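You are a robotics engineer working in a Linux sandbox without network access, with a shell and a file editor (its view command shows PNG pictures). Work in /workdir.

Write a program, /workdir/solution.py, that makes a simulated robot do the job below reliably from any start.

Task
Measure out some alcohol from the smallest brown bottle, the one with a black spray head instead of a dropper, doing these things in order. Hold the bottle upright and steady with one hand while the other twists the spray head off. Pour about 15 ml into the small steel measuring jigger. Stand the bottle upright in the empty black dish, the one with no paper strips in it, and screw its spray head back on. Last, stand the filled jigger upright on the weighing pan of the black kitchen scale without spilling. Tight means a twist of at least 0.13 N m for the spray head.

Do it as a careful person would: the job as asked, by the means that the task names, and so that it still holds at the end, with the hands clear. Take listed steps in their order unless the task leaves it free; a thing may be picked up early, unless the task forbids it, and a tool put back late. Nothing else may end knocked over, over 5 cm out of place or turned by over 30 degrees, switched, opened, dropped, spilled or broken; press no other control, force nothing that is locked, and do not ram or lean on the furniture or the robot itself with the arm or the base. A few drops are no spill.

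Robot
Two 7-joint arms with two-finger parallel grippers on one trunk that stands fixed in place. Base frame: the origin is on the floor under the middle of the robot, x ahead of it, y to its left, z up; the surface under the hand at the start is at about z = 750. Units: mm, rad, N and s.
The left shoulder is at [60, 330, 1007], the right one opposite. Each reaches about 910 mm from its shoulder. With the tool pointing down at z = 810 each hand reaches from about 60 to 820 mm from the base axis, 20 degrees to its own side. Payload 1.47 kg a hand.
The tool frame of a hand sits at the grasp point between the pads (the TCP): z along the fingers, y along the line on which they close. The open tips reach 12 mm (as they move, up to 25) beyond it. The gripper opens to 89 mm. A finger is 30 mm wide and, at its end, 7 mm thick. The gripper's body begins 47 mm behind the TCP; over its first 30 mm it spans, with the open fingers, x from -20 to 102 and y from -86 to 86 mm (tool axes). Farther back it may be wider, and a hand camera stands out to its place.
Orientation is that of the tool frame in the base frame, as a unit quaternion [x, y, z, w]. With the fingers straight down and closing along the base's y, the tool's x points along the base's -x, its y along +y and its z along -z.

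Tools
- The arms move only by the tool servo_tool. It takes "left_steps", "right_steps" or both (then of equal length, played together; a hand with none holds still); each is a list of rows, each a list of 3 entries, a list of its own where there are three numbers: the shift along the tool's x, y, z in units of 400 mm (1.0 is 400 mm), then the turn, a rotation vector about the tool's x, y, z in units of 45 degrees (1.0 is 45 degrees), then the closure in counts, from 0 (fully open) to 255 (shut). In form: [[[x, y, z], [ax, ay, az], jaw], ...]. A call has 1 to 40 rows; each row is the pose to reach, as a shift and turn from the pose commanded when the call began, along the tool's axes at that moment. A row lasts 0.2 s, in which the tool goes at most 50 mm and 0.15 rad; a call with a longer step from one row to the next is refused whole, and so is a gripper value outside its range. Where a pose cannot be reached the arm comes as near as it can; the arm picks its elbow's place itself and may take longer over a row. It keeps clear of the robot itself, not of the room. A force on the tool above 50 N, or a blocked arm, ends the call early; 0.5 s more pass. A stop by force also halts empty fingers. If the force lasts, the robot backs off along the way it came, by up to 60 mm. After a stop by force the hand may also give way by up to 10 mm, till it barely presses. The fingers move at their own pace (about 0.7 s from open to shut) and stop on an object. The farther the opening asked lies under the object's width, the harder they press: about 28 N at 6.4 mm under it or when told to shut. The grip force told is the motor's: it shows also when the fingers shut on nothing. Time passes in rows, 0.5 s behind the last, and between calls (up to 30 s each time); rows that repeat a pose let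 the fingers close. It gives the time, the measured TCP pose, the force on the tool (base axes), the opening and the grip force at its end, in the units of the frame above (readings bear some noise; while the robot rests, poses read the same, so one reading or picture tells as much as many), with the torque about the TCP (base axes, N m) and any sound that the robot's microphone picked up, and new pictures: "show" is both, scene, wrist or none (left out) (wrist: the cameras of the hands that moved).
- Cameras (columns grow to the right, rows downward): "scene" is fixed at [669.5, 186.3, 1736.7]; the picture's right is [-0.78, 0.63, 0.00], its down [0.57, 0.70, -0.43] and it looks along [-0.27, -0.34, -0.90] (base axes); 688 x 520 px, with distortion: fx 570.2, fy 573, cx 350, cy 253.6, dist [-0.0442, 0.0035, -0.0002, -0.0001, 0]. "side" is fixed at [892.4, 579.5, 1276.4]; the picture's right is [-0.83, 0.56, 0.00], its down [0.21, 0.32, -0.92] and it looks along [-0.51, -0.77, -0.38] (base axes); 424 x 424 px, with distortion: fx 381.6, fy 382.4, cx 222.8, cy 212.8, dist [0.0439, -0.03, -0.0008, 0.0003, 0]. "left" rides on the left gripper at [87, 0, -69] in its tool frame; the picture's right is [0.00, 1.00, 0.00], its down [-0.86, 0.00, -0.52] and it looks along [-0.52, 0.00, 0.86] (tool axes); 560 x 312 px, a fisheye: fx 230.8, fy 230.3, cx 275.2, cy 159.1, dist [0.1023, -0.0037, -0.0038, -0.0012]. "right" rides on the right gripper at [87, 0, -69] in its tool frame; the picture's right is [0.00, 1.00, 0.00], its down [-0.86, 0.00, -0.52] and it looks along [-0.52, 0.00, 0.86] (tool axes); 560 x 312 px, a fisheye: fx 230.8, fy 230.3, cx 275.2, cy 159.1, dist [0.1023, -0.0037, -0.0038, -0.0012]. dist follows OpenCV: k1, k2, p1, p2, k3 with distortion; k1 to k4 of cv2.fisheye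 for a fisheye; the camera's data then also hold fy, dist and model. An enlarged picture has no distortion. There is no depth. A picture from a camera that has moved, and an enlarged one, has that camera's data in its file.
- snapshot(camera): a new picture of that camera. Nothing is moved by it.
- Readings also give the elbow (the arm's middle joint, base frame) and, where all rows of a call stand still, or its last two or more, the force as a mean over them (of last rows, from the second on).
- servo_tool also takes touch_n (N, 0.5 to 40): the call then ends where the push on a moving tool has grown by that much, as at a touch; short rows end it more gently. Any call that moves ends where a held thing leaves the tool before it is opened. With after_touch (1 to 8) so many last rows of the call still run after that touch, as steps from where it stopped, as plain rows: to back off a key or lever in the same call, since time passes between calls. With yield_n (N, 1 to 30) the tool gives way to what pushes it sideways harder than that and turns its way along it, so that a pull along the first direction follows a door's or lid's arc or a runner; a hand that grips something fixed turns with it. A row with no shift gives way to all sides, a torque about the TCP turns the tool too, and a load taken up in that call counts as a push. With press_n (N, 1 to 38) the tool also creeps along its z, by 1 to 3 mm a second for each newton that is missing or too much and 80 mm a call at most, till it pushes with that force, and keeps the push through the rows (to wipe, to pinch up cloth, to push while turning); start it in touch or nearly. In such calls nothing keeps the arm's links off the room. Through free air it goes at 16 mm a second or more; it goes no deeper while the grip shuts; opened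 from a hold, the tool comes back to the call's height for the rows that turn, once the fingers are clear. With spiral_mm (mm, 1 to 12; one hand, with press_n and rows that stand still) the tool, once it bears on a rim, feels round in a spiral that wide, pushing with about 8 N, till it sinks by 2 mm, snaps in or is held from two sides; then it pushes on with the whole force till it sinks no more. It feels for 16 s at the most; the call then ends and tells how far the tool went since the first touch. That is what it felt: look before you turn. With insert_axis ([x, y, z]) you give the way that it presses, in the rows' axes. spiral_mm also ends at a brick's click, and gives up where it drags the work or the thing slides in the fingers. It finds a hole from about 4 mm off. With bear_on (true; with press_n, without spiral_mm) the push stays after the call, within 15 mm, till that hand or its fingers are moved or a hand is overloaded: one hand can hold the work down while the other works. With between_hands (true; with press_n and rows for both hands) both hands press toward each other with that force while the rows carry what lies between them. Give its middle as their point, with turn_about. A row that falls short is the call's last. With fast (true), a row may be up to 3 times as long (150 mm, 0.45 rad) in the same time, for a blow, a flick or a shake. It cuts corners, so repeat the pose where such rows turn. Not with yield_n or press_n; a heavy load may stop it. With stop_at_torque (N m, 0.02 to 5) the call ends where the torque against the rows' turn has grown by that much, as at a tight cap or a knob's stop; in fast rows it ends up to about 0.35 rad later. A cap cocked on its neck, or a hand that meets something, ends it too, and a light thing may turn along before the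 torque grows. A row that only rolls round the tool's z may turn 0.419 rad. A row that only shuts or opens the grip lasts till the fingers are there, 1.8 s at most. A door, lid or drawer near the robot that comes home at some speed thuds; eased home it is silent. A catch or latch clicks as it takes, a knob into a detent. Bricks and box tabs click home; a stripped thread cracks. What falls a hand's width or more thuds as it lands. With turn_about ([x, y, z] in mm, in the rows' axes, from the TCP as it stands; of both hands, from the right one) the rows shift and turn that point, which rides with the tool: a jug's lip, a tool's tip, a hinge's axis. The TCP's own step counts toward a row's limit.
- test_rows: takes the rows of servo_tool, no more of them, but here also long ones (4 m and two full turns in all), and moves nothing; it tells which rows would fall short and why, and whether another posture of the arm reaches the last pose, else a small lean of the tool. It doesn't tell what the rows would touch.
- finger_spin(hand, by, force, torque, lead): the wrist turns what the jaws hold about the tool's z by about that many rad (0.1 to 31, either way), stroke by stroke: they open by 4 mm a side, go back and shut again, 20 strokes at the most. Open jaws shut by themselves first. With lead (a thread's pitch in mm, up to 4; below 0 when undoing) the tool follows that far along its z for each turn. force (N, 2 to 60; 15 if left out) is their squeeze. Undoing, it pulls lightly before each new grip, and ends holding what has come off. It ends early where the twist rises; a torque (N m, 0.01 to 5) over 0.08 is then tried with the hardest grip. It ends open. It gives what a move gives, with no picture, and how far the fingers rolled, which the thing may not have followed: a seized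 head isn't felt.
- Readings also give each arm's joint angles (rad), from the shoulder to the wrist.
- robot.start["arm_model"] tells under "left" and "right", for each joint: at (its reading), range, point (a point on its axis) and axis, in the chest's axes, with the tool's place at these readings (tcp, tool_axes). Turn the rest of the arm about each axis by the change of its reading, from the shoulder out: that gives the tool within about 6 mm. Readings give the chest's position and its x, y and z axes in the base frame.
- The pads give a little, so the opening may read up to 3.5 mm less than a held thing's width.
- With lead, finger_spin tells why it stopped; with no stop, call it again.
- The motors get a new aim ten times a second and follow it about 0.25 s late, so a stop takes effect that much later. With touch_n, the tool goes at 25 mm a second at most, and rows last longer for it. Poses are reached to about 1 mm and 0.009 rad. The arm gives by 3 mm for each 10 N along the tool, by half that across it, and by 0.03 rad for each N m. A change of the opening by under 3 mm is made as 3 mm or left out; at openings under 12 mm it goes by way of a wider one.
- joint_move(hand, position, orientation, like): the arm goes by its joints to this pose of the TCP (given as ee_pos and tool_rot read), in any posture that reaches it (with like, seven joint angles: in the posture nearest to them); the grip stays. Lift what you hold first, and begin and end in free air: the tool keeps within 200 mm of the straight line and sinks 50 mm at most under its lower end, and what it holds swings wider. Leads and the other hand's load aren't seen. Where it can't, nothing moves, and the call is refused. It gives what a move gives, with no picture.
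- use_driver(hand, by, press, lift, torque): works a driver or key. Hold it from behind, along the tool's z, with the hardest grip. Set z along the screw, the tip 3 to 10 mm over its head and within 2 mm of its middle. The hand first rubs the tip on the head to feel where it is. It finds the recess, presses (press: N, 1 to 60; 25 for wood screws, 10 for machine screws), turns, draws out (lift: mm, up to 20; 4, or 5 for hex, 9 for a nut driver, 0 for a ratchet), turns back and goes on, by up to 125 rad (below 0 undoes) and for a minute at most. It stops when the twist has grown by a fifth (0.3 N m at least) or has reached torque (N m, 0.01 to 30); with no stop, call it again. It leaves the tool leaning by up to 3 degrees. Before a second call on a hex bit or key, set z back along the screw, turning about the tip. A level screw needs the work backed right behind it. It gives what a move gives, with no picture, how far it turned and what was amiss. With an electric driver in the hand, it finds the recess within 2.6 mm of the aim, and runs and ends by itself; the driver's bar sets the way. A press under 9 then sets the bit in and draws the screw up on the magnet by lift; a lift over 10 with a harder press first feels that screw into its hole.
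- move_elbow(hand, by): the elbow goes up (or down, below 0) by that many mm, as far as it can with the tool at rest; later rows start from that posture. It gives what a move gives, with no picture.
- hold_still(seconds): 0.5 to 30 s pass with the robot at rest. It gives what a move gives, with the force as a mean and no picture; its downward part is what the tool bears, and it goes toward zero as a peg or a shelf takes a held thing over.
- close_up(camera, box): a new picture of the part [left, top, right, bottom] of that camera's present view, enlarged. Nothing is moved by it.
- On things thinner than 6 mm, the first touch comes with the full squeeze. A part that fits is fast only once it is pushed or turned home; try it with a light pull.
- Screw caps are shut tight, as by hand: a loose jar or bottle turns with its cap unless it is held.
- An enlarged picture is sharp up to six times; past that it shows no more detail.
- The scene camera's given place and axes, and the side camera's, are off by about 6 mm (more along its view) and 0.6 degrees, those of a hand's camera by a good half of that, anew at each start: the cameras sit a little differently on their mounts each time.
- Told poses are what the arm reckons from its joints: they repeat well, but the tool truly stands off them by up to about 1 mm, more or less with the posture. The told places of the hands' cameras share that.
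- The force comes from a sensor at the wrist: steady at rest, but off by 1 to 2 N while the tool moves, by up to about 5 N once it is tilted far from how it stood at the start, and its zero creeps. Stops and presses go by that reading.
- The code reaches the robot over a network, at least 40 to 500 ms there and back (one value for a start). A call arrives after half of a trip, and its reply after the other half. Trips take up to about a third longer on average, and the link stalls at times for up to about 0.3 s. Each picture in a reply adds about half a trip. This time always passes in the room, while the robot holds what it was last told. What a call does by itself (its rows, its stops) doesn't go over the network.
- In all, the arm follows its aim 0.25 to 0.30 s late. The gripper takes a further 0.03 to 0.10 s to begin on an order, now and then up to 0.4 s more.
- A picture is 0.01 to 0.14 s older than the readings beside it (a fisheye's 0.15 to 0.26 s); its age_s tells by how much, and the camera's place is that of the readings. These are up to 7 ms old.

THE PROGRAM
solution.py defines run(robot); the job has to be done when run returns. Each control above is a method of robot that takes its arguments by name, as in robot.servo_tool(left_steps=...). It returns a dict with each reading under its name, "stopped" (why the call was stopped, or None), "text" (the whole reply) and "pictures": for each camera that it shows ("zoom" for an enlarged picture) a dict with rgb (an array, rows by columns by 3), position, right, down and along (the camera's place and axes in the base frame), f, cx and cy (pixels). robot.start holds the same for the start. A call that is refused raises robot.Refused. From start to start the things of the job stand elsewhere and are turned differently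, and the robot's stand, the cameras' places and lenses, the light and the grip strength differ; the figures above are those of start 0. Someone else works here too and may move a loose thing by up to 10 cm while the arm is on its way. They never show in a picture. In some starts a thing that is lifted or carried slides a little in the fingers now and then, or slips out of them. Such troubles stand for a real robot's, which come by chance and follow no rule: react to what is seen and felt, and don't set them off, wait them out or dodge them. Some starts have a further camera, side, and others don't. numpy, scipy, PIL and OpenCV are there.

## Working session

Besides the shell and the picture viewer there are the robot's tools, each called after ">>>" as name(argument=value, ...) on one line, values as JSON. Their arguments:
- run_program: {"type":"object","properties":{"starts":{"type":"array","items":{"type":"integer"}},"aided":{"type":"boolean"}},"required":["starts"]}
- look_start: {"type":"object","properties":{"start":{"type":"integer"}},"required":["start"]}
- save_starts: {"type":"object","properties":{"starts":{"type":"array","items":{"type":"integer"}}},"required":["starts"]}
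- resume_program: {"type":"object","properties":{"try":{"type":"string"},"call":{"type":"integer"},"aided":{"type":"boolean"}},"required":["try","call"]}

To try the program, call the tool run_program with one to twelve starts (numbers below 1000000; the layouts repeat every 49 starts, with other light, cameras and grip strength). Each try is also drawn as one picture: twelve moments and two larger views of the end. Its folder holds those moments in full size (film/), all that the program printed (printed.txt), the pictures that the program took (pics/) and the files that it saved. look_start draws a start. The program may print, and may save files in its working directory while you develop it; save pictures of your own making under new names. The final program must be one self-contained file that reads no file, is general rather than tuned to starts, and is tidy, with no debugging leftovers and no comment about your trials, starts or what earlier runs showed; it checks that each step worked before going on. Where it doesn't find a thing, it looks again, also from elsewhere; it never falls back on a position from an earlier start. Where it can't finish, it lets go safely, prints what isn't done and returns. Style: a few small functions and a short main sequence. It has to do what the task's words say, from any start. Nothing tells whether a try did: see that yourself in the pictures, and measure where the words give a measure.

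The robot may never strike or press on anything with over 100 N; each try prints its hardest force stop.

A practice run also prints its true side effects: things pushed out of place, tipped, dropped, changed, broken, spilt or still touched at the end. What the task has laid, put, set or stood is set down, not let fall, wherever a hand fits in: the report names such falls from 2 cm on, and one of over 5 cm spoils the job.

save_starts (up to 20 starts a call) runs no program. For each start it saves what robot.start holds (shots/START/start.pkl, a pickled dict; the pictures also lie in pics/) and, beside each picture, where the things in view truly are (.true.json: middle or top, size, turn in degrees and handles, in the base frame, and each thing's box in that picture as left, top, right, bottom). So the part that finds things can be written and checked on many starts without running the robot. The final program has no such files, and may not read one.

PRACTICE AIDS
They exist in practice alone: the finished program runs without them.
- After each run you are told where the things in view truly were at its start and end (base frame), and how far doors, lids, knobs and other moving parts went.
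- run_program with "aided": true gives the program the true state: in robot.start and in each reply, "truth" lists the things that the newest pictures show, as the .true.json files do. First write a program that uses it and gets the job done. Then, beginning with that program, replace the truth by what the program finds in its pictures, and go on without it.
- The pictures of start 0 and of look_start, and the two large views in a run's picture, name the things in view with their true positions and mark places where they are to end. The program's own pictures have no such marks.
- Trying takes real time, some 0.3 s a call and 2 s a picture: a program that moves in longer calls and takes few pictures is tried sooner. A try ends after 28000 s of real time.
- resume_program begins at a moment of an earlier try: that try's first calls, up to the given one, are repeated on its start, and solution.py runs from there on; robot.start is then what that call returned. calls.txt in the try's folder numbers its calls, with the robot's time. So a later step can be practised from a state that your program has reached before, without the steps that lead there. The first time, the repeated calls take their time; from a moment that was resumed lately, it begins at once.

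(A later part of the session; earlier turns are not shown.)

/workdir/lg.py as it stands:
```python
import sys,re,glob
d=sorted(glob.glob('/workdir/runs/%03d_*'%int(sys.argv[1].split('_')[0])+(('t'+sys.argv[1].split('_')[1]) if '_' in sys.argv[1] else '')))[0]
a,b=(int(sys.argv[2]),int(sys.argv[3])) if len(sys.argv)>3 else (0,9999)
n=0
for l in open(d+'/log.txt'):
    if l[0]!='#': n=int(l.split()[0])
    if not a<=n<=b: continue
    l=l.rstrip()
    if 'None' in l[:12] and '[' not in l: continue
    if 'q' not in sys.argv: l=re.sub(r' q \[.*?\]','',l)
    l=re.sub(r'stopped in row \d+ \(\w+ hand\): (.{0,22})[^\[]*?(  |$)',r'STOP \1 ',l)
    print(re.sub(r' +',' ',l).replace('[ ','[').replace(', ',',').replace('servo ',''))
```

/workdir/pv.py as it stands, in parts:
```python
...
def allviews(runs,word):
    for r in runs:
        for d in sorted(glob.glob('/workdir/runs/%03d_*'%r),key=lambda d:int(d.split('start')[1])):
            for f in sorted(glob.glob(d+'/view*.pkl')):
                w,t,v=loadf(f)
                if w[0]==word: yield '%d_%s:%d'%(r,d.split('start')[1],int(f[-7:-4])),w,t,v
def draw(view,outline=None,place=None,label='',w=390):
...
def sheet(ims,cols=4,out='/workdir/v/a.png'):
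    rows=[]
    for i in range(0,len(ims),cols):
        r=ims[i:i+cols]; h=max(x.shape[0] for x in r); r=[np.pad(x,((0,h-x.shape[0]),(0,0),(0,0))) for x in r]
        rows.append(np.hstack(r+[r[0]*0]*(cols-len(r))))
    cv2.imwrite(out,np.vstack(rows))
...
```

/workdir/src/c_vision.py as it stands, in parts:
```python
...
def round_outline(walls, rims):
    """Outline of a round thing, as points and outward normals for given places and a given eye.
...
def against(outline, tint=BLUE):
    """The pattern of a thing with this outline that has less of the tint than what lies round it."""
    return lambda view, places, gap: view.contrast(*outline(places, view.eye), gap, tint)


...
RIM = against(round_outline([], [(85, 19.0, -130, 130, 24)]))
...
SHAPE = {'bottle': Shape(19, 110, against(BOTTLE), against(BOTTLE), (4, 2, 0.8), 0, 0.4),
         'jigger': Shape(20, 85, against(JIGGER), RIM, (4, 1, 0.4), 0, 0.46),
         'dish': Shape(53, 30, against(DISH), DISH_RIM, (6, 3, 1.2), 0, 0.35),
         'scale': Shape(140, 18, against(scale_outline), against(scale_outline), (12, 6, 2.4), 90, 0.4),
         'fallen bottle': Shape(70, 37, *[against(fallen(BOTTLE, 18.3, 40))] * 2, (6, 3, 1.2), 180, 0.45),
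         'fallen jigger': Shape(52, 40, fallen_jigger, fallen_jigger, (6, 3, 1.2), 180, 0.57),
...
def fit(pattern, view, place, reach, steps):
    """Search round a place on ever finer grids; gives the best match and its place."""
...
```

```bash
cd /workdir; python ev.py 45; python lg.py 45_19 185 235 | cut -c1-200; echo; python lg.py 45_24 178 202 q| cut -c1-240
```

```text
19 | slid(0.89,0.3) 205:search jigger 205:search fallen jigger 210:search jigger 210:search fallen jigger 215:search jigger 215:search fallen jigger 221:search jigger 221:search fallen jigger 228:search jigger 228:search fallen jigger 234:search jigger 234:search fallen jigger 238:search jigger 238:search fallen jigger FAILED cannot find the jigger again | pour 79 [10.0, 12.0, 13.4, 14.9] turned 363.00
21 | slid(0.91,-1.3) final 14.54 | pour 78 [9.0, 11.0, 12.4, 14.2] turned 361.79
22 | slid(0.91,0.3) final 14.92 | pour 78 [9.3, 10.0, 12.7, 13.8] turned 361.36
23 | slid(0.86,-4.0) final 15.67 | pour 79 [10.3, 11.3, 13.4, 14.5] turned 361.43
24 | slid(0.89,-0.4) FAILED the left hand could not go where it should | pour 79 [12.4, 13.4, 14.2, 14.5] turned 363.44
25 | slid(0.89,-1.3) final 16.44 | pour 79 [10.0, 11.3, 13.8, 15.3] turned 362.22
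26 | slid(0.81,0.7) final 14.92 | pour 79 [9.7, 10.7, 12.4, 14.5] turned 361.72
27 | 89:LOSS 89:heard slid(0.89,-1.0) 166:search fallen head 172:search fallen head 181:LOSS 188:search fallen head 198:LOSS 205:search fallen head final 17.22 | pour 79 [10.3, 10.0, 14.2, 14.9] turned 431.72
28 | slid(0.84,-1.6) final 16.06 | pour 79 [10.3, 12.0, 12.7, 14.5] turned 361.94
29 | slid(0.86,1.7) final 15.29 | pour 72 [10.0, 11.0, 13.1, 14.9] turned 362.81
# fine jigger 0.71 [501. -54.8 750. 0. ] | true [501,-51,750,0,12] v49
186 372.3 r [486.2 -131.9 863.7 80.1 30. ] F [-0.3 0. 0.5] Tz -0.03 w 88.4
# fine jigger 0.67 [501.4 -52.8 750. 0. ] | true [501,-51,750,0,12] v50
188 374.3 r [486.1 -131.7 863.9 80.2 30.1] F [-0.4 0.2 0.5] Tz -0.05 w 60.4
189 376.4 r [500.8 -57.3 788.7 80.2 30.1] F [0. 0.1 0.4] Tz -0.01 w 60.4
190 377.9 r [500.8 -57.4 788. 80.1 30. ] F [-0.3 0. 0.3] Tz -0.04 w 30.8 jigger[501,-51,750,0,11]
191 382.5 r [500.7 -57.8 928.1 80.1 30.1] F [-0.2 0. -0.5] Tz -0.03 w 30.8 jigger[501,-51,890,0,11]
# bring jigger 0.18 [358.3 38.9 946.5 82.6 30. ] 80.15 | true [501,-51,890,0,11]
192 385.5 r [358.5 39.2 946.5 82.7 29.8] F [0.2 0.1 0. ] Tz 0.01 w 30.8 jigger[359,45,909,0,14]
193 None r close jigger[359,46,909,0,14]
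# fine scale 0.47 [368.4 223.2 750. -1.2] | true [370,230,750,0,-90] v51
194 388.4 r [383.4 218.7 946.4 82.7 30. ] F [-0.1 0.3 -0.3] Tz -0.03 w 30.8 jigger[384,225,909,0,14]
195 390.8 r [383.4 218.2 851.9 82.1 30. ] F [-0.5 0.2 0. ] Tz -0.07 w 30.8 jigger[384,224,814,0,13]
196 396.8 r [382.8 219.1 806. 82.7 30. ] F [0. 0.2 0.6] Tz -0.01 w 30.8 STOP the force on the tool jigger[383,225,768,0,14]
197 398.1 r [382.8 219.1 806. 82.7 30. ] F [-0.1 0.2 0.2] Tz -0.02 w 60.4
198 400.3 r [372.3 141.1 881.1 82.7 30. ] F [0. 0. 0.5] Tz -0.01 w 60.4
199 401.8 r [372.3 141.2 880.9 82.7 30. ] F [0.1 -0.1 0.3] Tz 0.0 w 88.4
# fine jigger 0.32 [384. 223.3 768. -1.2] | true [383,225,768,0,14] v52
201 404.0 r [376.1 166.7 1026.9 82.8 30.1] F [-0.5 0. 0.1] Tz -0.06 w 88.4
202 405.7 r joint [340.7 45.3 979.5 68.4 58.3] F [-0.1 0.3 0.3] Tz -0.02 w 88.4
204 407.4 r joint [326.4 146.5 980.2 68.7 49.1] F [-0.4 -0.2 -0.2] Tz -0.02 w 88.4
# rough jigger (0.44 [299.4 150.9 0. ]) | true [383,225,768,0,14] v53
# rough fallen jigger (0.63 [275.4 192.9 84. ]) (0.58 [275.4 246.9 90. ]) (0.57 [515.4 348.9 90. ]) (0.52 [437.4 288.9 180. ]) (0.52 [437.4 288.9 -180. ]) (0.52 [371.4 288.9 0. ]) | true [383,225,768,
# fine fallen jigger 0.35 [514.8 359.7 750. 272.4] | true [383,225,768,0,14] v55
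207 418.6 r joint [351.3 -20.4 980. 52.7 72.4] F [0.5 -0.5 0.1] Tz 0.04 w 88.4
209 420.2 r joint [341.5 55.3 979.7 68.9 58.6] F [0. 0. 0.4] Tz 0.01 w 88.4
# rough jigger (0.36 [431.4 244.9 0. ]) (0.35 [363.4 244.9 0. ]) | true [383,225,768,0,14] v56
# rough fallen jigger (0.62 [275.4 188.9 84. ]) (0.56 [467.4 194.9 -102. ]) (0.50 [461.4 254.9 -90. ]) (0.44 [533.4 194.9 90. ]) (0.44 [365.4 260.9 108. ]) | true [383,225,768,0,14] v57
# fine fallen jigger 0.25 [562.2 170.9 750. 3. ] | true [383,225,768,0,14] v58
212 434.1 r joint [326.1 137.3 980.2 68.3 49.3] F [-0.4 -0.1 -0.3] Tz -0.01 w 88.4
214 436.4 r joint [331.8 255.6 979.7 72.8 45.1] F [0.2 0. 0.3] Tz 0.02 w 88.4
# rough jigger (0.37 [295.4 256.9 0. ]) | true [383,225,768,0,14] v59
# rough fallen jigger (0.61 [275.4 244.9 90. ]) (0.58 [347.4 292.9 0. ]) (0.54 [521.4 346.9 90. ]) (0.53 [515.4 418.9 -90. ]) (0.52 [467.4 196.9 -108. ]) (0.52 [467.4 250.9 108. ]) | true [383,225,768
# fine fallen jigger 0.35 [517.2 367.3 750. 270. ] | true [383,225,768,0,14] v61
# fine fallen jigger 0.35 [517.2 388.9 750. -88.8] | true [383,225,768,0,14] v62
218 452.3 r joint [444.6 104.4 979.9 35.6 65.6] F [-0.1 0.1 0.4] Tz 0.01 w 88.4
220 454.7 r joint [442. 177.2 980.5 58.3 53.7] F [-0.7 0. 0.2] Tz -0.04 w 88.4
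# rough jigger | true [383,225,768,0,14] v63
# rough fallen jigger (0.63 [525.4 336.9 90. ]) (0.56 [465.4 192.9 -108. ]) (0.56 [465.4 264.9 -78. ]) (0.56 [675.4 270.9 0. ]) (0.52 [345.4 294.9 0. ]) (0.47 [561.4 270.9 -180. ]) | true [383,225,768
# fine fallen jigger 0.33 [524.2 332.7 750. 91.2] | true [383,225,768,0,14] v65
# fine fallen jigger 0.27 [680.8 266.1 750. 6. ] | true [383,225,768,0,14] v66
# fine fallen jigger 0.25 [550.6 267.9 750. -354.6] | true [383,225,768,0,14] v67
225 471.8 r joint [243.3 133.2 979.7 63. 79.2] F [0. 0.5 0.3] Tz -0.01 w 88.4
227 473.7 r joint [242.4 177.5 980.3 85. 58.8] F [-0.1 0.1 0.3] Tz -0.01 w 88.4
# rough jigger (0.36 [273.4 178.9 0. ]) | true [383,225,768,0,14] v68
# rough fallen jigger (0.73 [187.4 108.9 90. ]) (0.63 [271.4 186.9 78. ]) (0.61 [187.4 300.9 90. ]) (0.60 [277.4 270.9 -90. ]) (0.50 [415.4 294.9 -6. ]) (0.50 [313.4 294.9 -180. ]) | true [383,225,768
# fine fallen jigger 0.44 [185.6 122.7 750. -90. ] | true [383,225,768,0,14] v70
# fine fallen jigger 0.39 [187.4 305.7 750. 88.8] | true [383,225,768,0,14] v71
231 490.3 r joint [363. -156.2 980.1 24.2 79.6] F [0.1 -0.3 -0.1] Tz 0.01 w 88.4
233 491.9 r joint [349.6 -47.4 979.8 50.5 72.6] F [0.5 -0.2 0.1] Tz 0.02 w 88.4
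# rough jigger | true [383,225,768,0,14] v72
# rough fallen jigger (0.44 [287.4 -179.1 108. ]) | true [383,225,768,0,14] v73
235 504.8 r joint [340.2 302.6 980.2 73.6 49. ] F [0.2 -0.5 0.6] Tz 0.04 w 88.4

# fine jigger 0.43 [497.4 -76.8 750. 0. ] | true [499,-79,750,0,-128] v46
179 333.3 l [419.1 -53.9 862.8 -17.1 30.1] F [0.3 0.7 -0.2] Tz -0.12 w 88.8 q [-0.3 0.7 1.4 2.5 -2.2 1.2 2.2]
# fine jigger 0.60 [498. -78.2 750. 0. ] | true [499,-79,750,0,-128] v47
181 334.7 l [419. -54. 863. -17.1 30.1] F [0.2 0.5 0. ] Tz -0.09 w 60.0 q [-0.4 0.7 1.4 2.5 -2.2 1.2 2.2]
182 336.8 l [493.9 -77.3 788.7 -17.5 30.1] F [0.2 0.6 -0.5] Tz -0.1 w 60.0 q [-0.1 0.9 1.1 2.2 -2.5 1.2 2.2]
183 338.2 l [493.8 -77.3 788.9 -17.6 30.1] F [0.3 0.4 -0.3] Tz -0.05 w 29.9 q [-0.1 0.9 1.1 2.2 -2.5 1.2 2.2] jigger[499,-79,750,0,-127]
184 342.6 l [493.8 -77. 929. -17.4 29.9] F [0.4 0.7 -0.9] Tz -0.13 w 30.8 q [-0.4 0.7 1.4 2.2 -2.1 1. 2. ] jigger[499,-79,887,0,-125]
# bring jigger 0.44 [266.6 35.1 946.5 29.9 30. ] -17.42 | true [499,-79,887,0,-125]
185 346.2 l [266.5 34.5 946.9 30.1 30.1] F [0.7 0.8 -1.5] Tz -0.05 w 30.8 q [-0.1 0.3 1.7 2.3 -1. 1.7 2.6] jigger[271,37,906,1,-78]
186 None l close jigger[271,37,905,1,-78]
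# fine scale 0.40 [420. 102. 750. -90.] | true [420,130,750,0,-90] v48
187 348.1 l [179.8 32.8 977.5 8.9 30.3] F [0.7 1.1 -0.9] Tz -0.14 w 30.8 q [-0.2 0.5 2.2 2.5 -1.1 1.9 2.5] left hand out of reach,approached as far as the arm can jigger[185,34,936,1,-99]
# FAILED the left hand could not go where it should
188 349.3 r [400. -519.9 1099.9 40.1 64.9] F [-0.4 0.3 0.2] Tz 0.01 w 60.0 q [0.7 -1. -0.9 2.1 -0.4 1.4 -0.8] jigger[185,33,936,1,-99]
189 353.2 r [399. -519.8 1009.6 40.1 64.8] F [-0.3 0.8 0.5] Tz -0.01 w 60.0 q [0.7 -1. -1.1 2.3 -0.6 1.2 -0.8]
190 354.4 r [399. -519.7 1009.7 40.1 64.8] F [-0.3 0.7 0.6] Tz -0.01 w 88.8 q [0.7 -1. -1.1 2.3 -0.6 1.2 -0.8]
191 355.5 r joint [400.3 -520.1 1100.2 40. 65.2] F [-0.5 0.7 0.2] Tz -0.02 w 88.8 q [0.7 -0.9 -0.9 2.1 -0.4 1.4 -0.8]
192 357.1 l [180.4 32.3 1016.6 9.1 30.2] F [0.6 0.7 -1.3] Tz -0.09 w 30.8 q [-0.1 0.7 2.2 2.4 -1.2 2.2 2.5] jigger[186,33,975,1,-99]
# bring jigger 0.05 [495.7 -49.5 928.5 -6. 30. ] 9.05 | true [186,33,975,1,-99]
193 361.3 l [495. -49. 928.8 -5.9 30. ] F [0.5 0.7 -0.9] Tz -0.1 w 29.9 q [-0.4 1.1 1.6 2.3 -2.2 1.5 1.9] jigger[501,-50,888,3,-113]
194 362.3 l [495.9 -49.7 928.2 -5.9 30. ] F [0.2 0.7 -0.9] Tz -0.12 w 29.9 q [-0.4 1.1 1.6 2.3 -2.2 1.5 1.9] jigger[502,-50,887,2,-113]
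195 364.6 l [495.7 -49.8 833.3 -6.3 30.3] F [0.3 0.8 -0.9] Tz -0.12 w 29.9 q [-0.3 1.2 1.4 2.3 -2.4 1.5 2. ] jigger[502,-50,792,3,-114]
196 370.0 l [495.4 -49.4 790.8 -6. 30. ] F [0.3 0.7 0.1] Tz -0.12 w 29.9 q [-0.3 1.2 1.2 2.3 -2.5 1.5 2.1] STOP the force on the tool jigger[501,-50,750,2,-113]
197 371.1 l [495.4 -49.6 790.8 -6. 30. ] F [0.3 0.5 -0.1] Tz -0.09 w 29.9 q [-0.2 1.2 1.2 2.3 -2.5 1.5 2.1] STOP the force on the tool 
198 372.5 l [495.4 -49.6 790.7 -6. 30. ] F [0.5 0.7 -0.6] Tz -0.12 w 60.0 q [-0.2 1.2 1.2 2.3 -2.5 1.5 2.1] jigger[501,-50,750,0,-114]
199 376.1 l [495.1 -48.9 1009.8 -6. 30. ] F [0.2 0.7 -0.3] Tz -0.12 w 60.0 q [-0.5 1.1 1.8 2.2 -2.1 1.6 1.8]
200 377.6 l [495.1 -49. 1009.8 -6. 30. ] F [0.3 0.7 -0.2] Tz -0.12 w 88.8 q [-0.5 1.1 1.8 2.2 -2.1 1.6 1.8]
201 381.4 l joint [400.1 520.2 1100.3 -40. 64.9] F [-0.3 0.6 0. ] Tz -0.03 w 88.8 q [-2.5 0.8 2.2 2.1 -0.3 1.3 -0.9]
```

View /workdir/v/d.png

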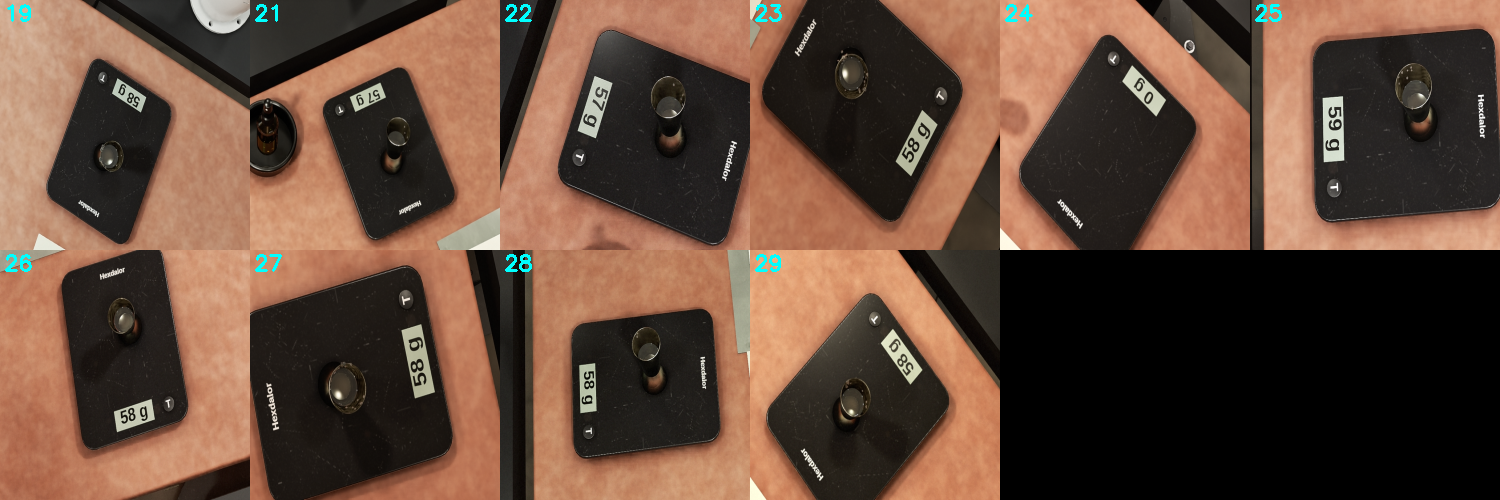

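```bash
cd /workdir && cat > t22.py <<'E'
from pv import *
ims=[];ims2=[]
for name,w,t,v in allviews([44,45],'fine'):
    if w[1]=='scale' and int(name.split(':')[1])>20:
        ims.append(draw(v[0],SHAPE['scale'].fine,w[3],name+' %.2f'%w[2],w=310)); print(name,w[2],w[3],t['scale'])
    if w[1]=='jigger' and w[3][2]>760:
        ims2.append(draw(v[0],RIM,w[3],name+' %.2f'%w[2],w=310))
sheet(ims,5); sheet(ims2,5,'v/b.png')
E
python t22.py
```

```text
44_7:64 0.5425989096382464 [372.  181.2 750.    0. ] [370, 180, 750, 0, -90]
44_8:51 0.566535707649598 [372.  127.2 750.    0. ] [370, 130, 750, 0, -90]
44_9:52 0.6241958212147796 [368.4 130.8 750.    0. ] [370, 130, 750, 0, -90]
44_11:52 0.5956147024045556 [369.6 180.  750.    0. ] [370, 180, 750, 0, -90]
44_13:55 0.5492665421764554 [368.4 128.4 750.    0. ] [370, 130, 750, 0, -90]
44_17:64 0.449517129010479 [392.4 201.6 750.   90. ] [370, 230, 750, 0, -90]
44_18:49 0.5787002982374041 [373.2 180.  750.    0. ] [370, 180, 750, 0, -90]
44_20:54 0.47729227587518297 [394.8  55.2 750.   90. ] [370, 80, 750, 0, -90]
45_19:51 0.4729573876296298 [368.4 223.2 750.   -1.2] [370, 230, 750, 0, -90]
45_21:52 0.5406487391801564 [372.  229.2 750.    0. ] [370, 230, 750, 0, -90]
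45_22:50 0.49344798869909 [368.4 177.6 750.    0. ] [370, 180, 750, 0, -90]
45_23:50 0.4640055327910825 [444.  154.8 750.   90. ] [420, 180, 750, 0, -90]
45_24:48 0.39840948419492717 [420. 102. 750. -90.] [420, 130, 750, 0, -90]
45_25:55 0.5074739454951825 [373.2  80.4 750.    0. ] [370, 80, 750, 0, -90]
45_26:55 0.535262465904643 [370.8 128.4 750.    0. ] [370, 130, 750, 0, -90]
45_27:80 0.6497544470101878 [368.4 180.  750.    0. ] [370, 180, 750, 0, -90]
45_28:51 0.635191439916755 [369.6 182.4 750.    0. ] [370, 180, 750, 0, -90]
45_29:47 0.5063111507163942 [370.8 176.4 750.    0. ] [370, 180, 750, 0, -90]
```

View /workdir/v/a.png

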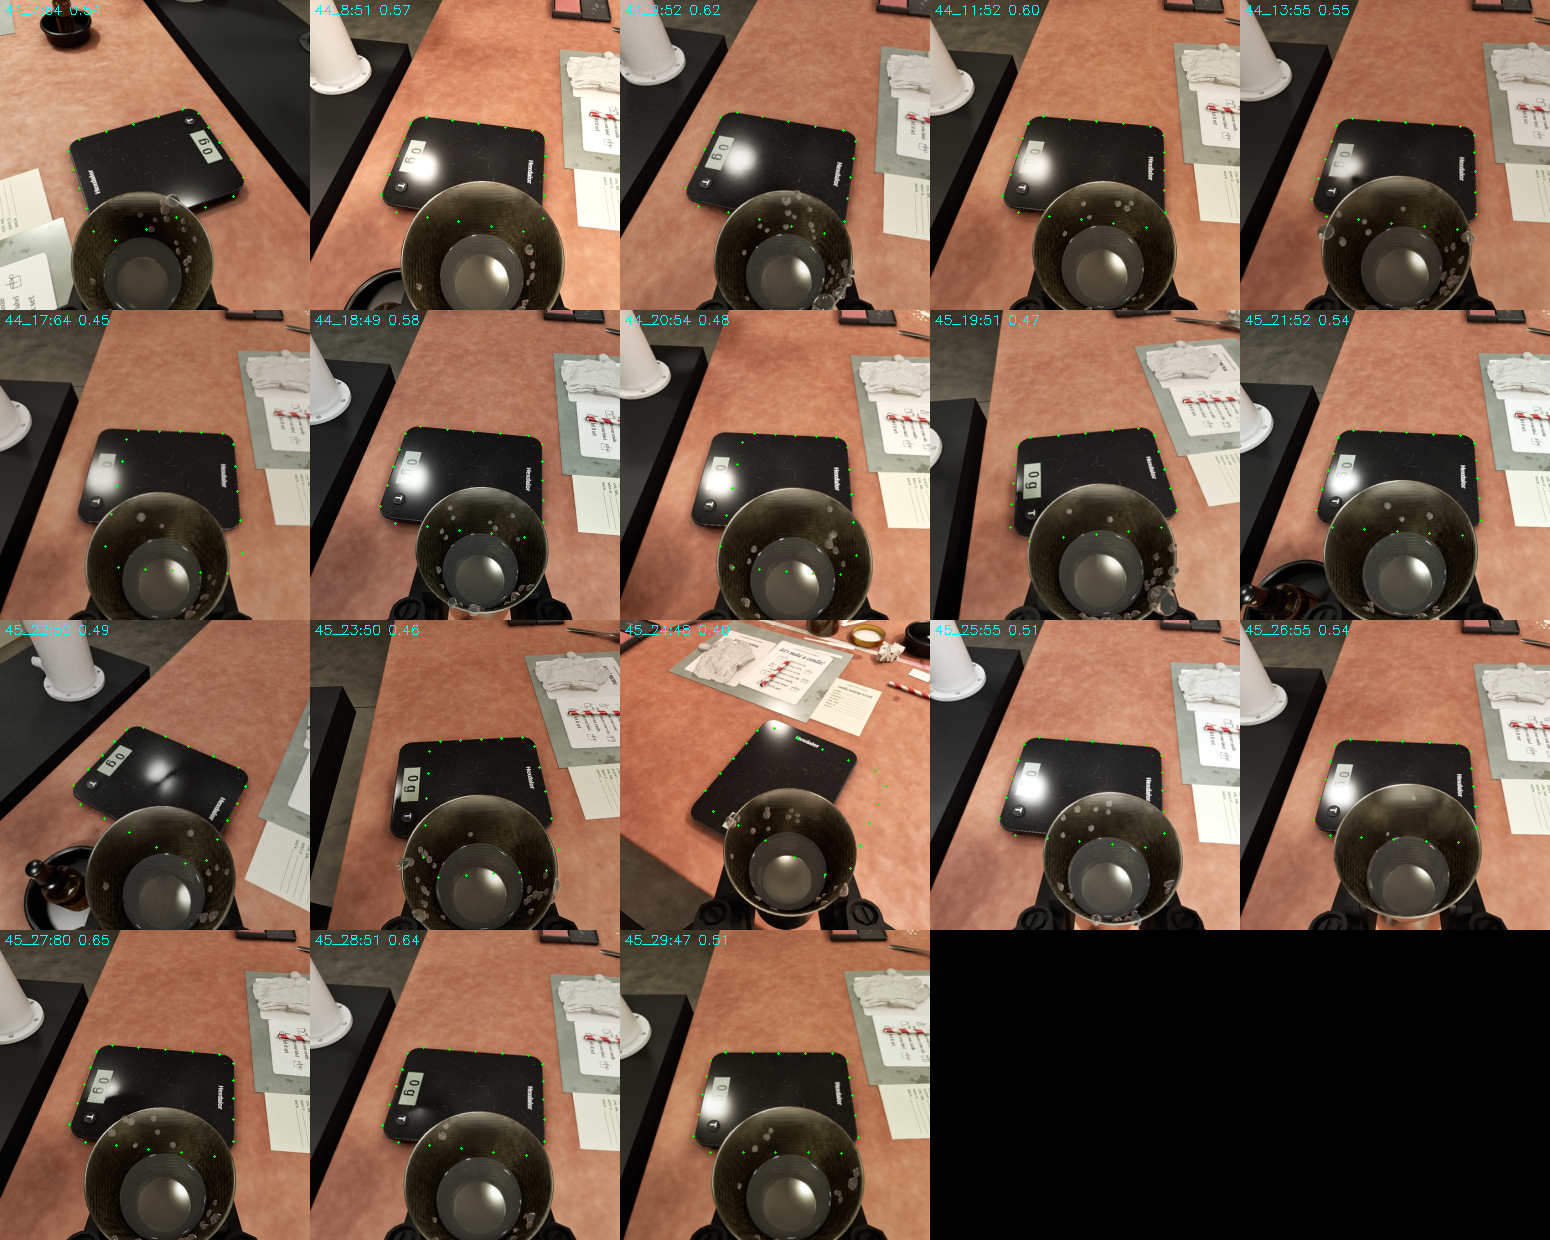

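View /workdir/v/b.png

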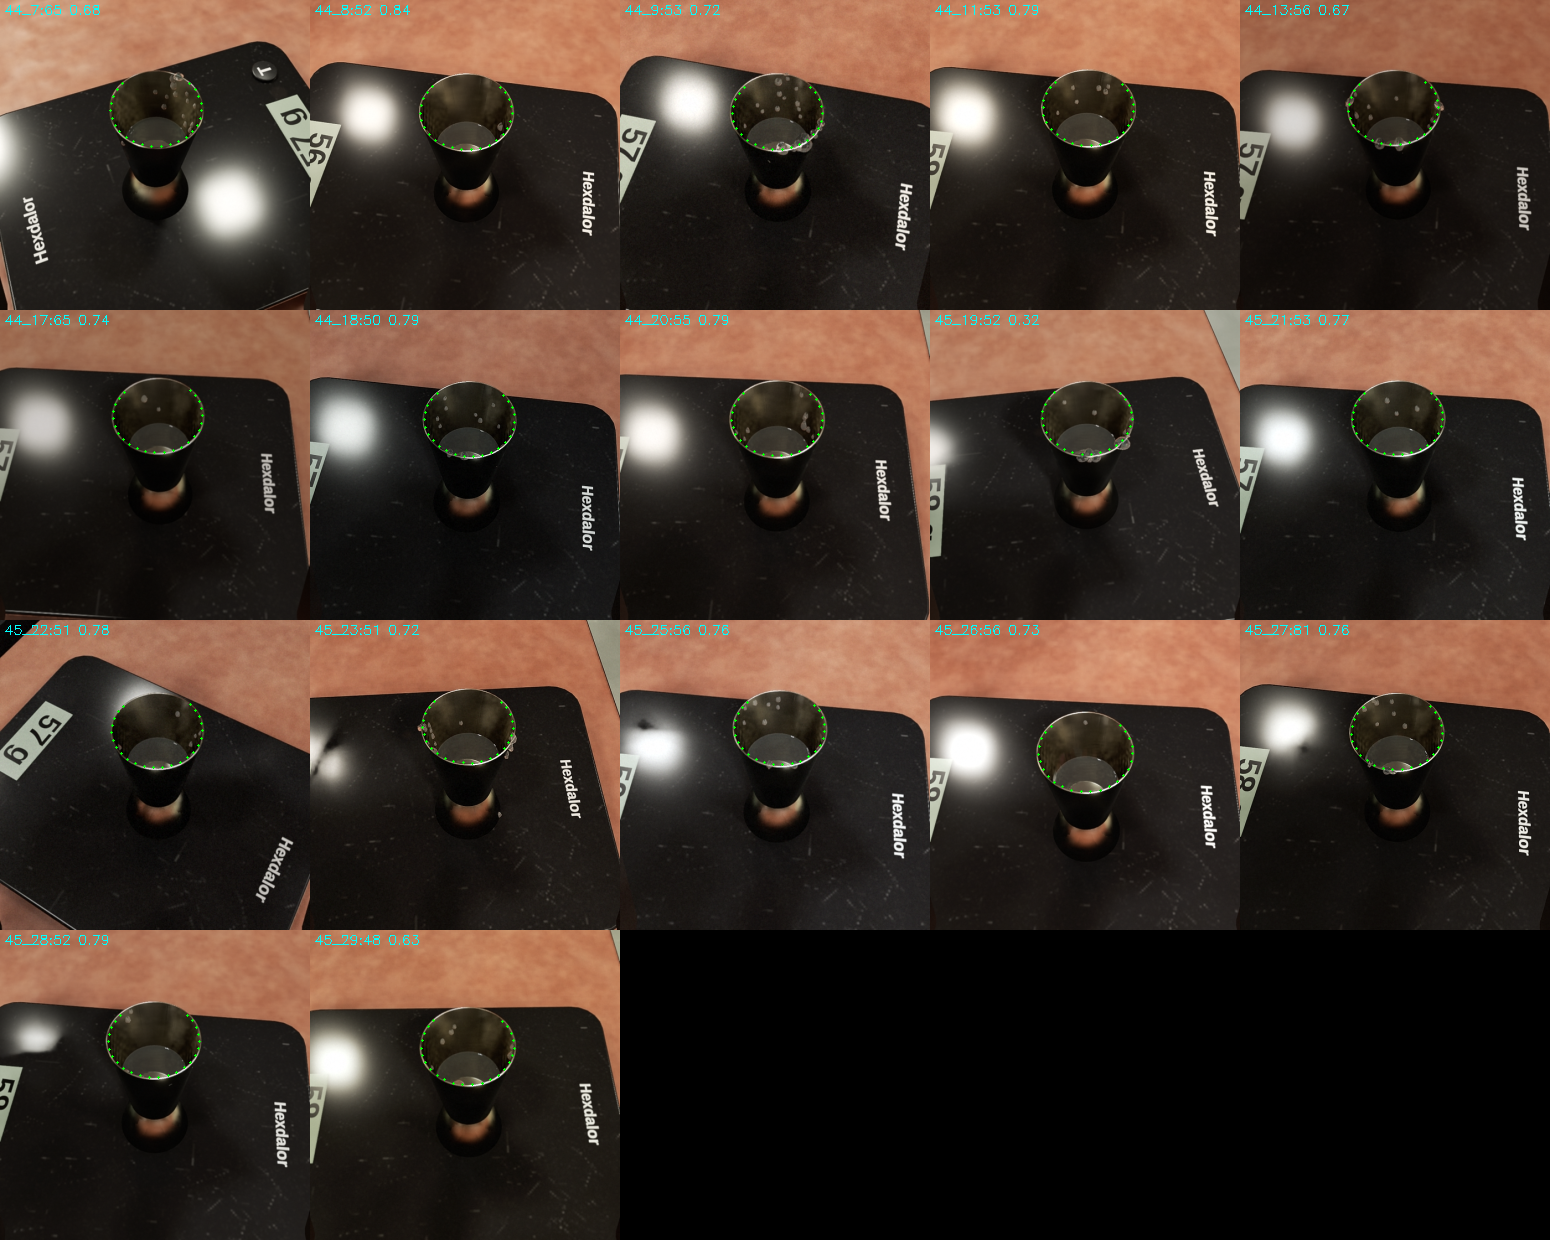

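```bash
cd /workdir && cat > t23.py <<'E'
from pv import *
RIDGE=lambda view,places,gap: np.hstack([against(round_outline([], [(85, 19.6-gap, -130, 130, 24)]))(view,places,gap)])
for name,w,t,v in allviews([44,45],'fine'):
    if w[1]=='jigger' and w[3][2]>760:
        p=w[3]; p0=p+[1.3,-0.7,0,0]
        a=fit(RIM,v[0],p0,[30,30,0,0],(1,0.4)); b=fit(RIM,v[0],p0,[6,6,6,0],(1,0.3)); c=fit(RIM,v[0],p0,[5,5,0,0],(0.4,)); d=fit(RIM,v[0],p0,[30,30,0,0],(1.2,0.6,0.3));e=fit(RIM,v[0],p0,[30,30,0,0],(0.7,0.3))
        print(name,'%.2f'%w[2],*['%.2f %s'%(x[0],(x[1]-p)[:3]) for x in (a,b,c,d,e)])
print()
for name,w,t,v in allviews([44,45],'fine'):
    if w[1]=='scale':
        p0=np.array([*t['scale'][:2],750,0.])+[2,-3,0,1]
        a=fit(SHAPE['scale'].fine,v[0],p0,[30,30,0,18],(6,2.4))
        print(name,'%.2f'%w[2],w[3]-p0+[2,-3,0,1],'%.2f'%a[0],a[1]-p0+[2,-3,0,1])
E
python t23.py
```

```text
44_7:65 0.68 0.24 [15.9 27.7  0. ] 0.69 [-0.4 -0.5 -1.2] 0.69 [0.1 0.1 0. ] 0.26 [16.6 28.1  0. ] 0.69 [-0.1  0.3  0. ]
44_8:52 0.84 0.80 [-0.1 -0.1  0. ] 0.69 [-0.4  1.8 -3.2] 0.82 [0.1 0.1 0. ] 0.82 [ 0.1 -0.1  0. ] 0.81 [-0.1  0.   0. ]
44_9:53 0.72 0.70 [-0.3 -0.1  0. ] 0.72 [-0.1  0.1 -0.2] 0.68 [-0.3  0.1  0. ] 0.72 [-0.2 -0.1  0. ] 0.72 [-0.1  0.   0. ]
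44_11:53 0.79 0.79 [ 0.3 -0.1  0. ] 0.79 [ 0.3  0.1 -0.2] 0.80 [0.1 0.1 0. ] 0.80 [ 0.1 -0.1  0. ] 0.81 [0.2 0.  0. ]
44_13:56 0.67 0.70 [0.3 0.3 0. ] 0.61 [-0.4  2.1 -3.2] 0.72 [0.1 0.1 0. ] 0.73 [0.1 0.2 0. ] 0.72 [0.2 0.3 0. ]
44_17:65 0.74 0.71 [-0.1 -0.1  0. ] 0.70 [-0.1  1.8 -3.2] 0.72 [0.1 0.1 0. ] 0.71 [-0.2  0.2  0. ] 0.74 [-0.1  0.   0. ]
44_18:50 0.79 0.81 [-0.1 -0.1  0. ] 0.63 [-0.4  1.8 -3.2] 0.74 [ 0.1 -0.3  0. ] 0.79 [-0.2 -0.1  0. ] 0.80 [-0.1  0.   0. ]
44_20:55 0.79 0.81 [-0.1 -0.1  0. ] 0.81 [ 0.   0.1 -0.5] 0.82 [ 0.1 -0.3  0. ] 0.80 [ 0.1 -0.1  0. ] 0.81 [-0.1 -0.3  0. ]
45_19:52 0.32 0.26 [-1.3  1.9  0. ] 0.70 [ 0.   1.1 -2.5] 0.45 [ 0.1 -0.3  0. ] 0.50 [-0.2 -0.4  0. ] 0.53 [-0.1 -0.4  0. ]
45_21:53 0.77 0.80 [ 0.3 -0.1  0. ] 0.79 [ 0.3  0.1 -0.5] 0.78 [ 0.1 -0.3  0. ] 0.80 [ 0.1 -0.1  0. ] 0.81 [0.2 0.  0. ]
45_22:51 0.78 0.76 [ 0.1 -0.1  0. ] 0.78 [-0.1  0.1 -0.2] 0.76 [0.1 0.1 0. ] 0.76 [ 0.1 -0.1  0. ] 0.77 [-0.1  0.   0. ]
45_23:51 0.72 0.69 [ 0.3 -0.1  0. ] 0.72 [ 0.   0.1 -0.2] 0.73 [ 0.1 -0.3  0. ] 0.74 [ 0.1 -0.1  0. ] 0.72 [ 0.2 -0.3  0. ]
45_25:56 0.76 0.76 [-0.1 -0.1  0. ] 0.77 [ 0.  -0.2 -0.2] 0.78 [ 0.1 -0.3  0. ] 0.77 [ 0.1 -0.1  0. ] 0.76 [-0.1 -0.3  0. ]
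45_26:56 0.73 0.74 [-0.3 -0.1  0. ] 0.73 [-0.4  1.1 -2.2] 0.74 [-0.3  0.1  0. ] 0.75 [-0.2 -0.1  0. ] 0.76 [-0.1  0.   0. ]
45_27:81 0.76 0.73 [-0.1 -0.1  0. ] 0.68 [-0.1  0.8 -1.2] 0.73 [0.1 0.1 0. ] 0.73 [ 0.1 -0.1  0. ] 0.75 [-0.1  0.   0. ]
45_28:52 0.79 0.80 [-0.1 -0.1  0. ] 0.73 [-0.4  0.8 -1.5] 0.76 [-0.3  0.1  0. ] 0.79 [-0.2 -0.1  0. ] 0.80 [-0.1  0.   0. ]
45_29:48 0.63 0.59 [-0.1 -0.1  0. ] 0.64 [ 0.   0.8 -1.2] 0.64 [0.1 0.1 0. ] 0.62 [0.1 0.2 0. ] 0.62 [-0.1  0.   0. ]

44_7:3 0.54 [2. 0. 0. 0.] 0.48 [2.  0.6 0.  1. ]
44_7:64 0.54 [2.  1.2 0.  0. ] 0.55 [ 2.   0.6  0.  -1.4]
44_8:3 0.48 [ 2.  -0.4  0.   0. ] 0.48 [ 2.  -0.6  0.   1. ]
44_8:51 0.57 [ 2.  -2.8  0.   0. ] 0.53 [ 2.  -0.6  0.   1. ]
44_9:3 0.48 [4.4 2.  0.  0. ] 0.49 [4.4 3.  0.  1. ]
44_9:52 0.62 [-1.6  0.8  0.   0. ] 0.63 [-0.4  0.6  0.   1. ]
44_11:3 0.53 [-0.4  0.   0.   0. ] 0.56 [-0.4 -0.6  0.   1. ]
44_11:52 0.60 [-0.4  0.   0.   0. ] 0.56 [-1.6  1.8  0.   1. ]
44_12:3 0.48 [2. 0. 0. 0.] 0.51 [ 2.  -0.6  0.   1. ]
44_13:3 0.47 [-1.6  2.   0.   0. ] 0.49 [-1.6  0.6  0.   1. ]
44_13:55 0.55 [-1.6 -1.6  0.   0. ] 0.53 [-1.6 -0.6  0.  -1.4]
44_17:3 0.62 [-1.6  0.4  0.   0. ] 0.57 [-1.6  0.6  0.   1. ]
44_17:64 0.45 [ 22.4 -28.4   0.   90. ] 0.49 [-1.6 -4.2  0.  -1.4]
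44_18:3 0.53 [4.4 0.  0.  0. ] 0.50 [ 2.  -0.6  0.   1. ]
44_18:49 0.58 [3.2 0.  0.  0. ] 0.65 [ 2.  -0.6  0.  -1.4]
44_19:3 0.61 [-1.6  1.6  0.   0. ] 0.57 [-1.6  0.6  0.   1. ]
44_20:3 0.57 [4.4 4.  0.  0. ] 0.56 [ 4.4  3.   0.  -1.4]
44_20:54 0.48 [ 24.8 -24.8   0.   90. ] 0.49 [-1.6  0.6  0.   1. ]
45_19:3 0.64 [-1.6  1.6  0.   0. ] 0.59 [-1.6  0.6  0.   1. ]
45_19:51 0.47 [-1.6 -6.8  0.  -1.2] 0.44 [-1.6 -6.6  0.  -0.2]
45_21:3 0.62 [-0.4 -0.8  0.   0. ] 0.56 [-0.4  0.6  0.   1. ]
45_21:52 0.54 [ 2.  -0.8  0.   0. ] 0.57 [-0.4 -0.6  0.  -1.4]
45_22:3 0.51 [-1.6 -2.4  0.   0. ] 0.48 [-1.6 -3.   0.   1. ]
45_22:50 0.49 [-1.6 -2.4  0.   0. ] 0.48 [ 2. -3.  0.  1.]
45_23:3 0.56 [ 0.  -2.4  0.   0. ] 0.56 [-1.6 -0.6  0.   1. ]
45_23:50 0.46 [ 24.  -25.2   0.   90. ] 0.53 [-0.4 -0.6  0.   1. ]
45_24:3 0.58 [0. 2. 0. 0.] 0.62 [-1.6  0.6  0.   1. ]
45_24:48 0.40 [  0. -28.   0. -90.] 0.37 [-7.6 -3.   0.   1. ]
45_25:3 0.56 [4.4 4.  0.  0. ] 0.62 [ 4.4  3.   0.  -1.4]
45_25:55 0.51 [3.2 0.4 0.  0. ] 0.53 [ 2.  -0.6  0.  -1.4]
45_26:3 0.51 [ 0.8 -1.6  0.   0. ] 0.49 [-1.6 -3.   0.   1. ]
45_26:55 0.54 [ 0.8 -1.6  0.   0. ] 0.55 [ 0.8 -3.   0.  -1.4]
45_27:3 0.55 [2. 0. 0. 0.] 0.52 [ 2.  -0.6  0.   1. ]
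45_27:80 0.65 [-1.6  0.   0.   0. ] 0.61 [-0.4 -0.6  0.   1. ]
45_28:3 0.54 [-0.4  0.   0.   0. ] 0.52 [ 2.  -0.6  0.  -1.4]
45_28:51 0.64 [-0.4  2.4  0.   0. ] 0.65 [-0.4  1.8  0.   1. ]
45_29:3 0.55 [4.4 0.  0.  0. ] 0.51 [ 2.  -0.6  0.   1. ]
45_29:47 0.51 [ 0.8 -3.6  0.   0. ] 0.47 [ 0.8 -1.8  0.  -1.4]
```

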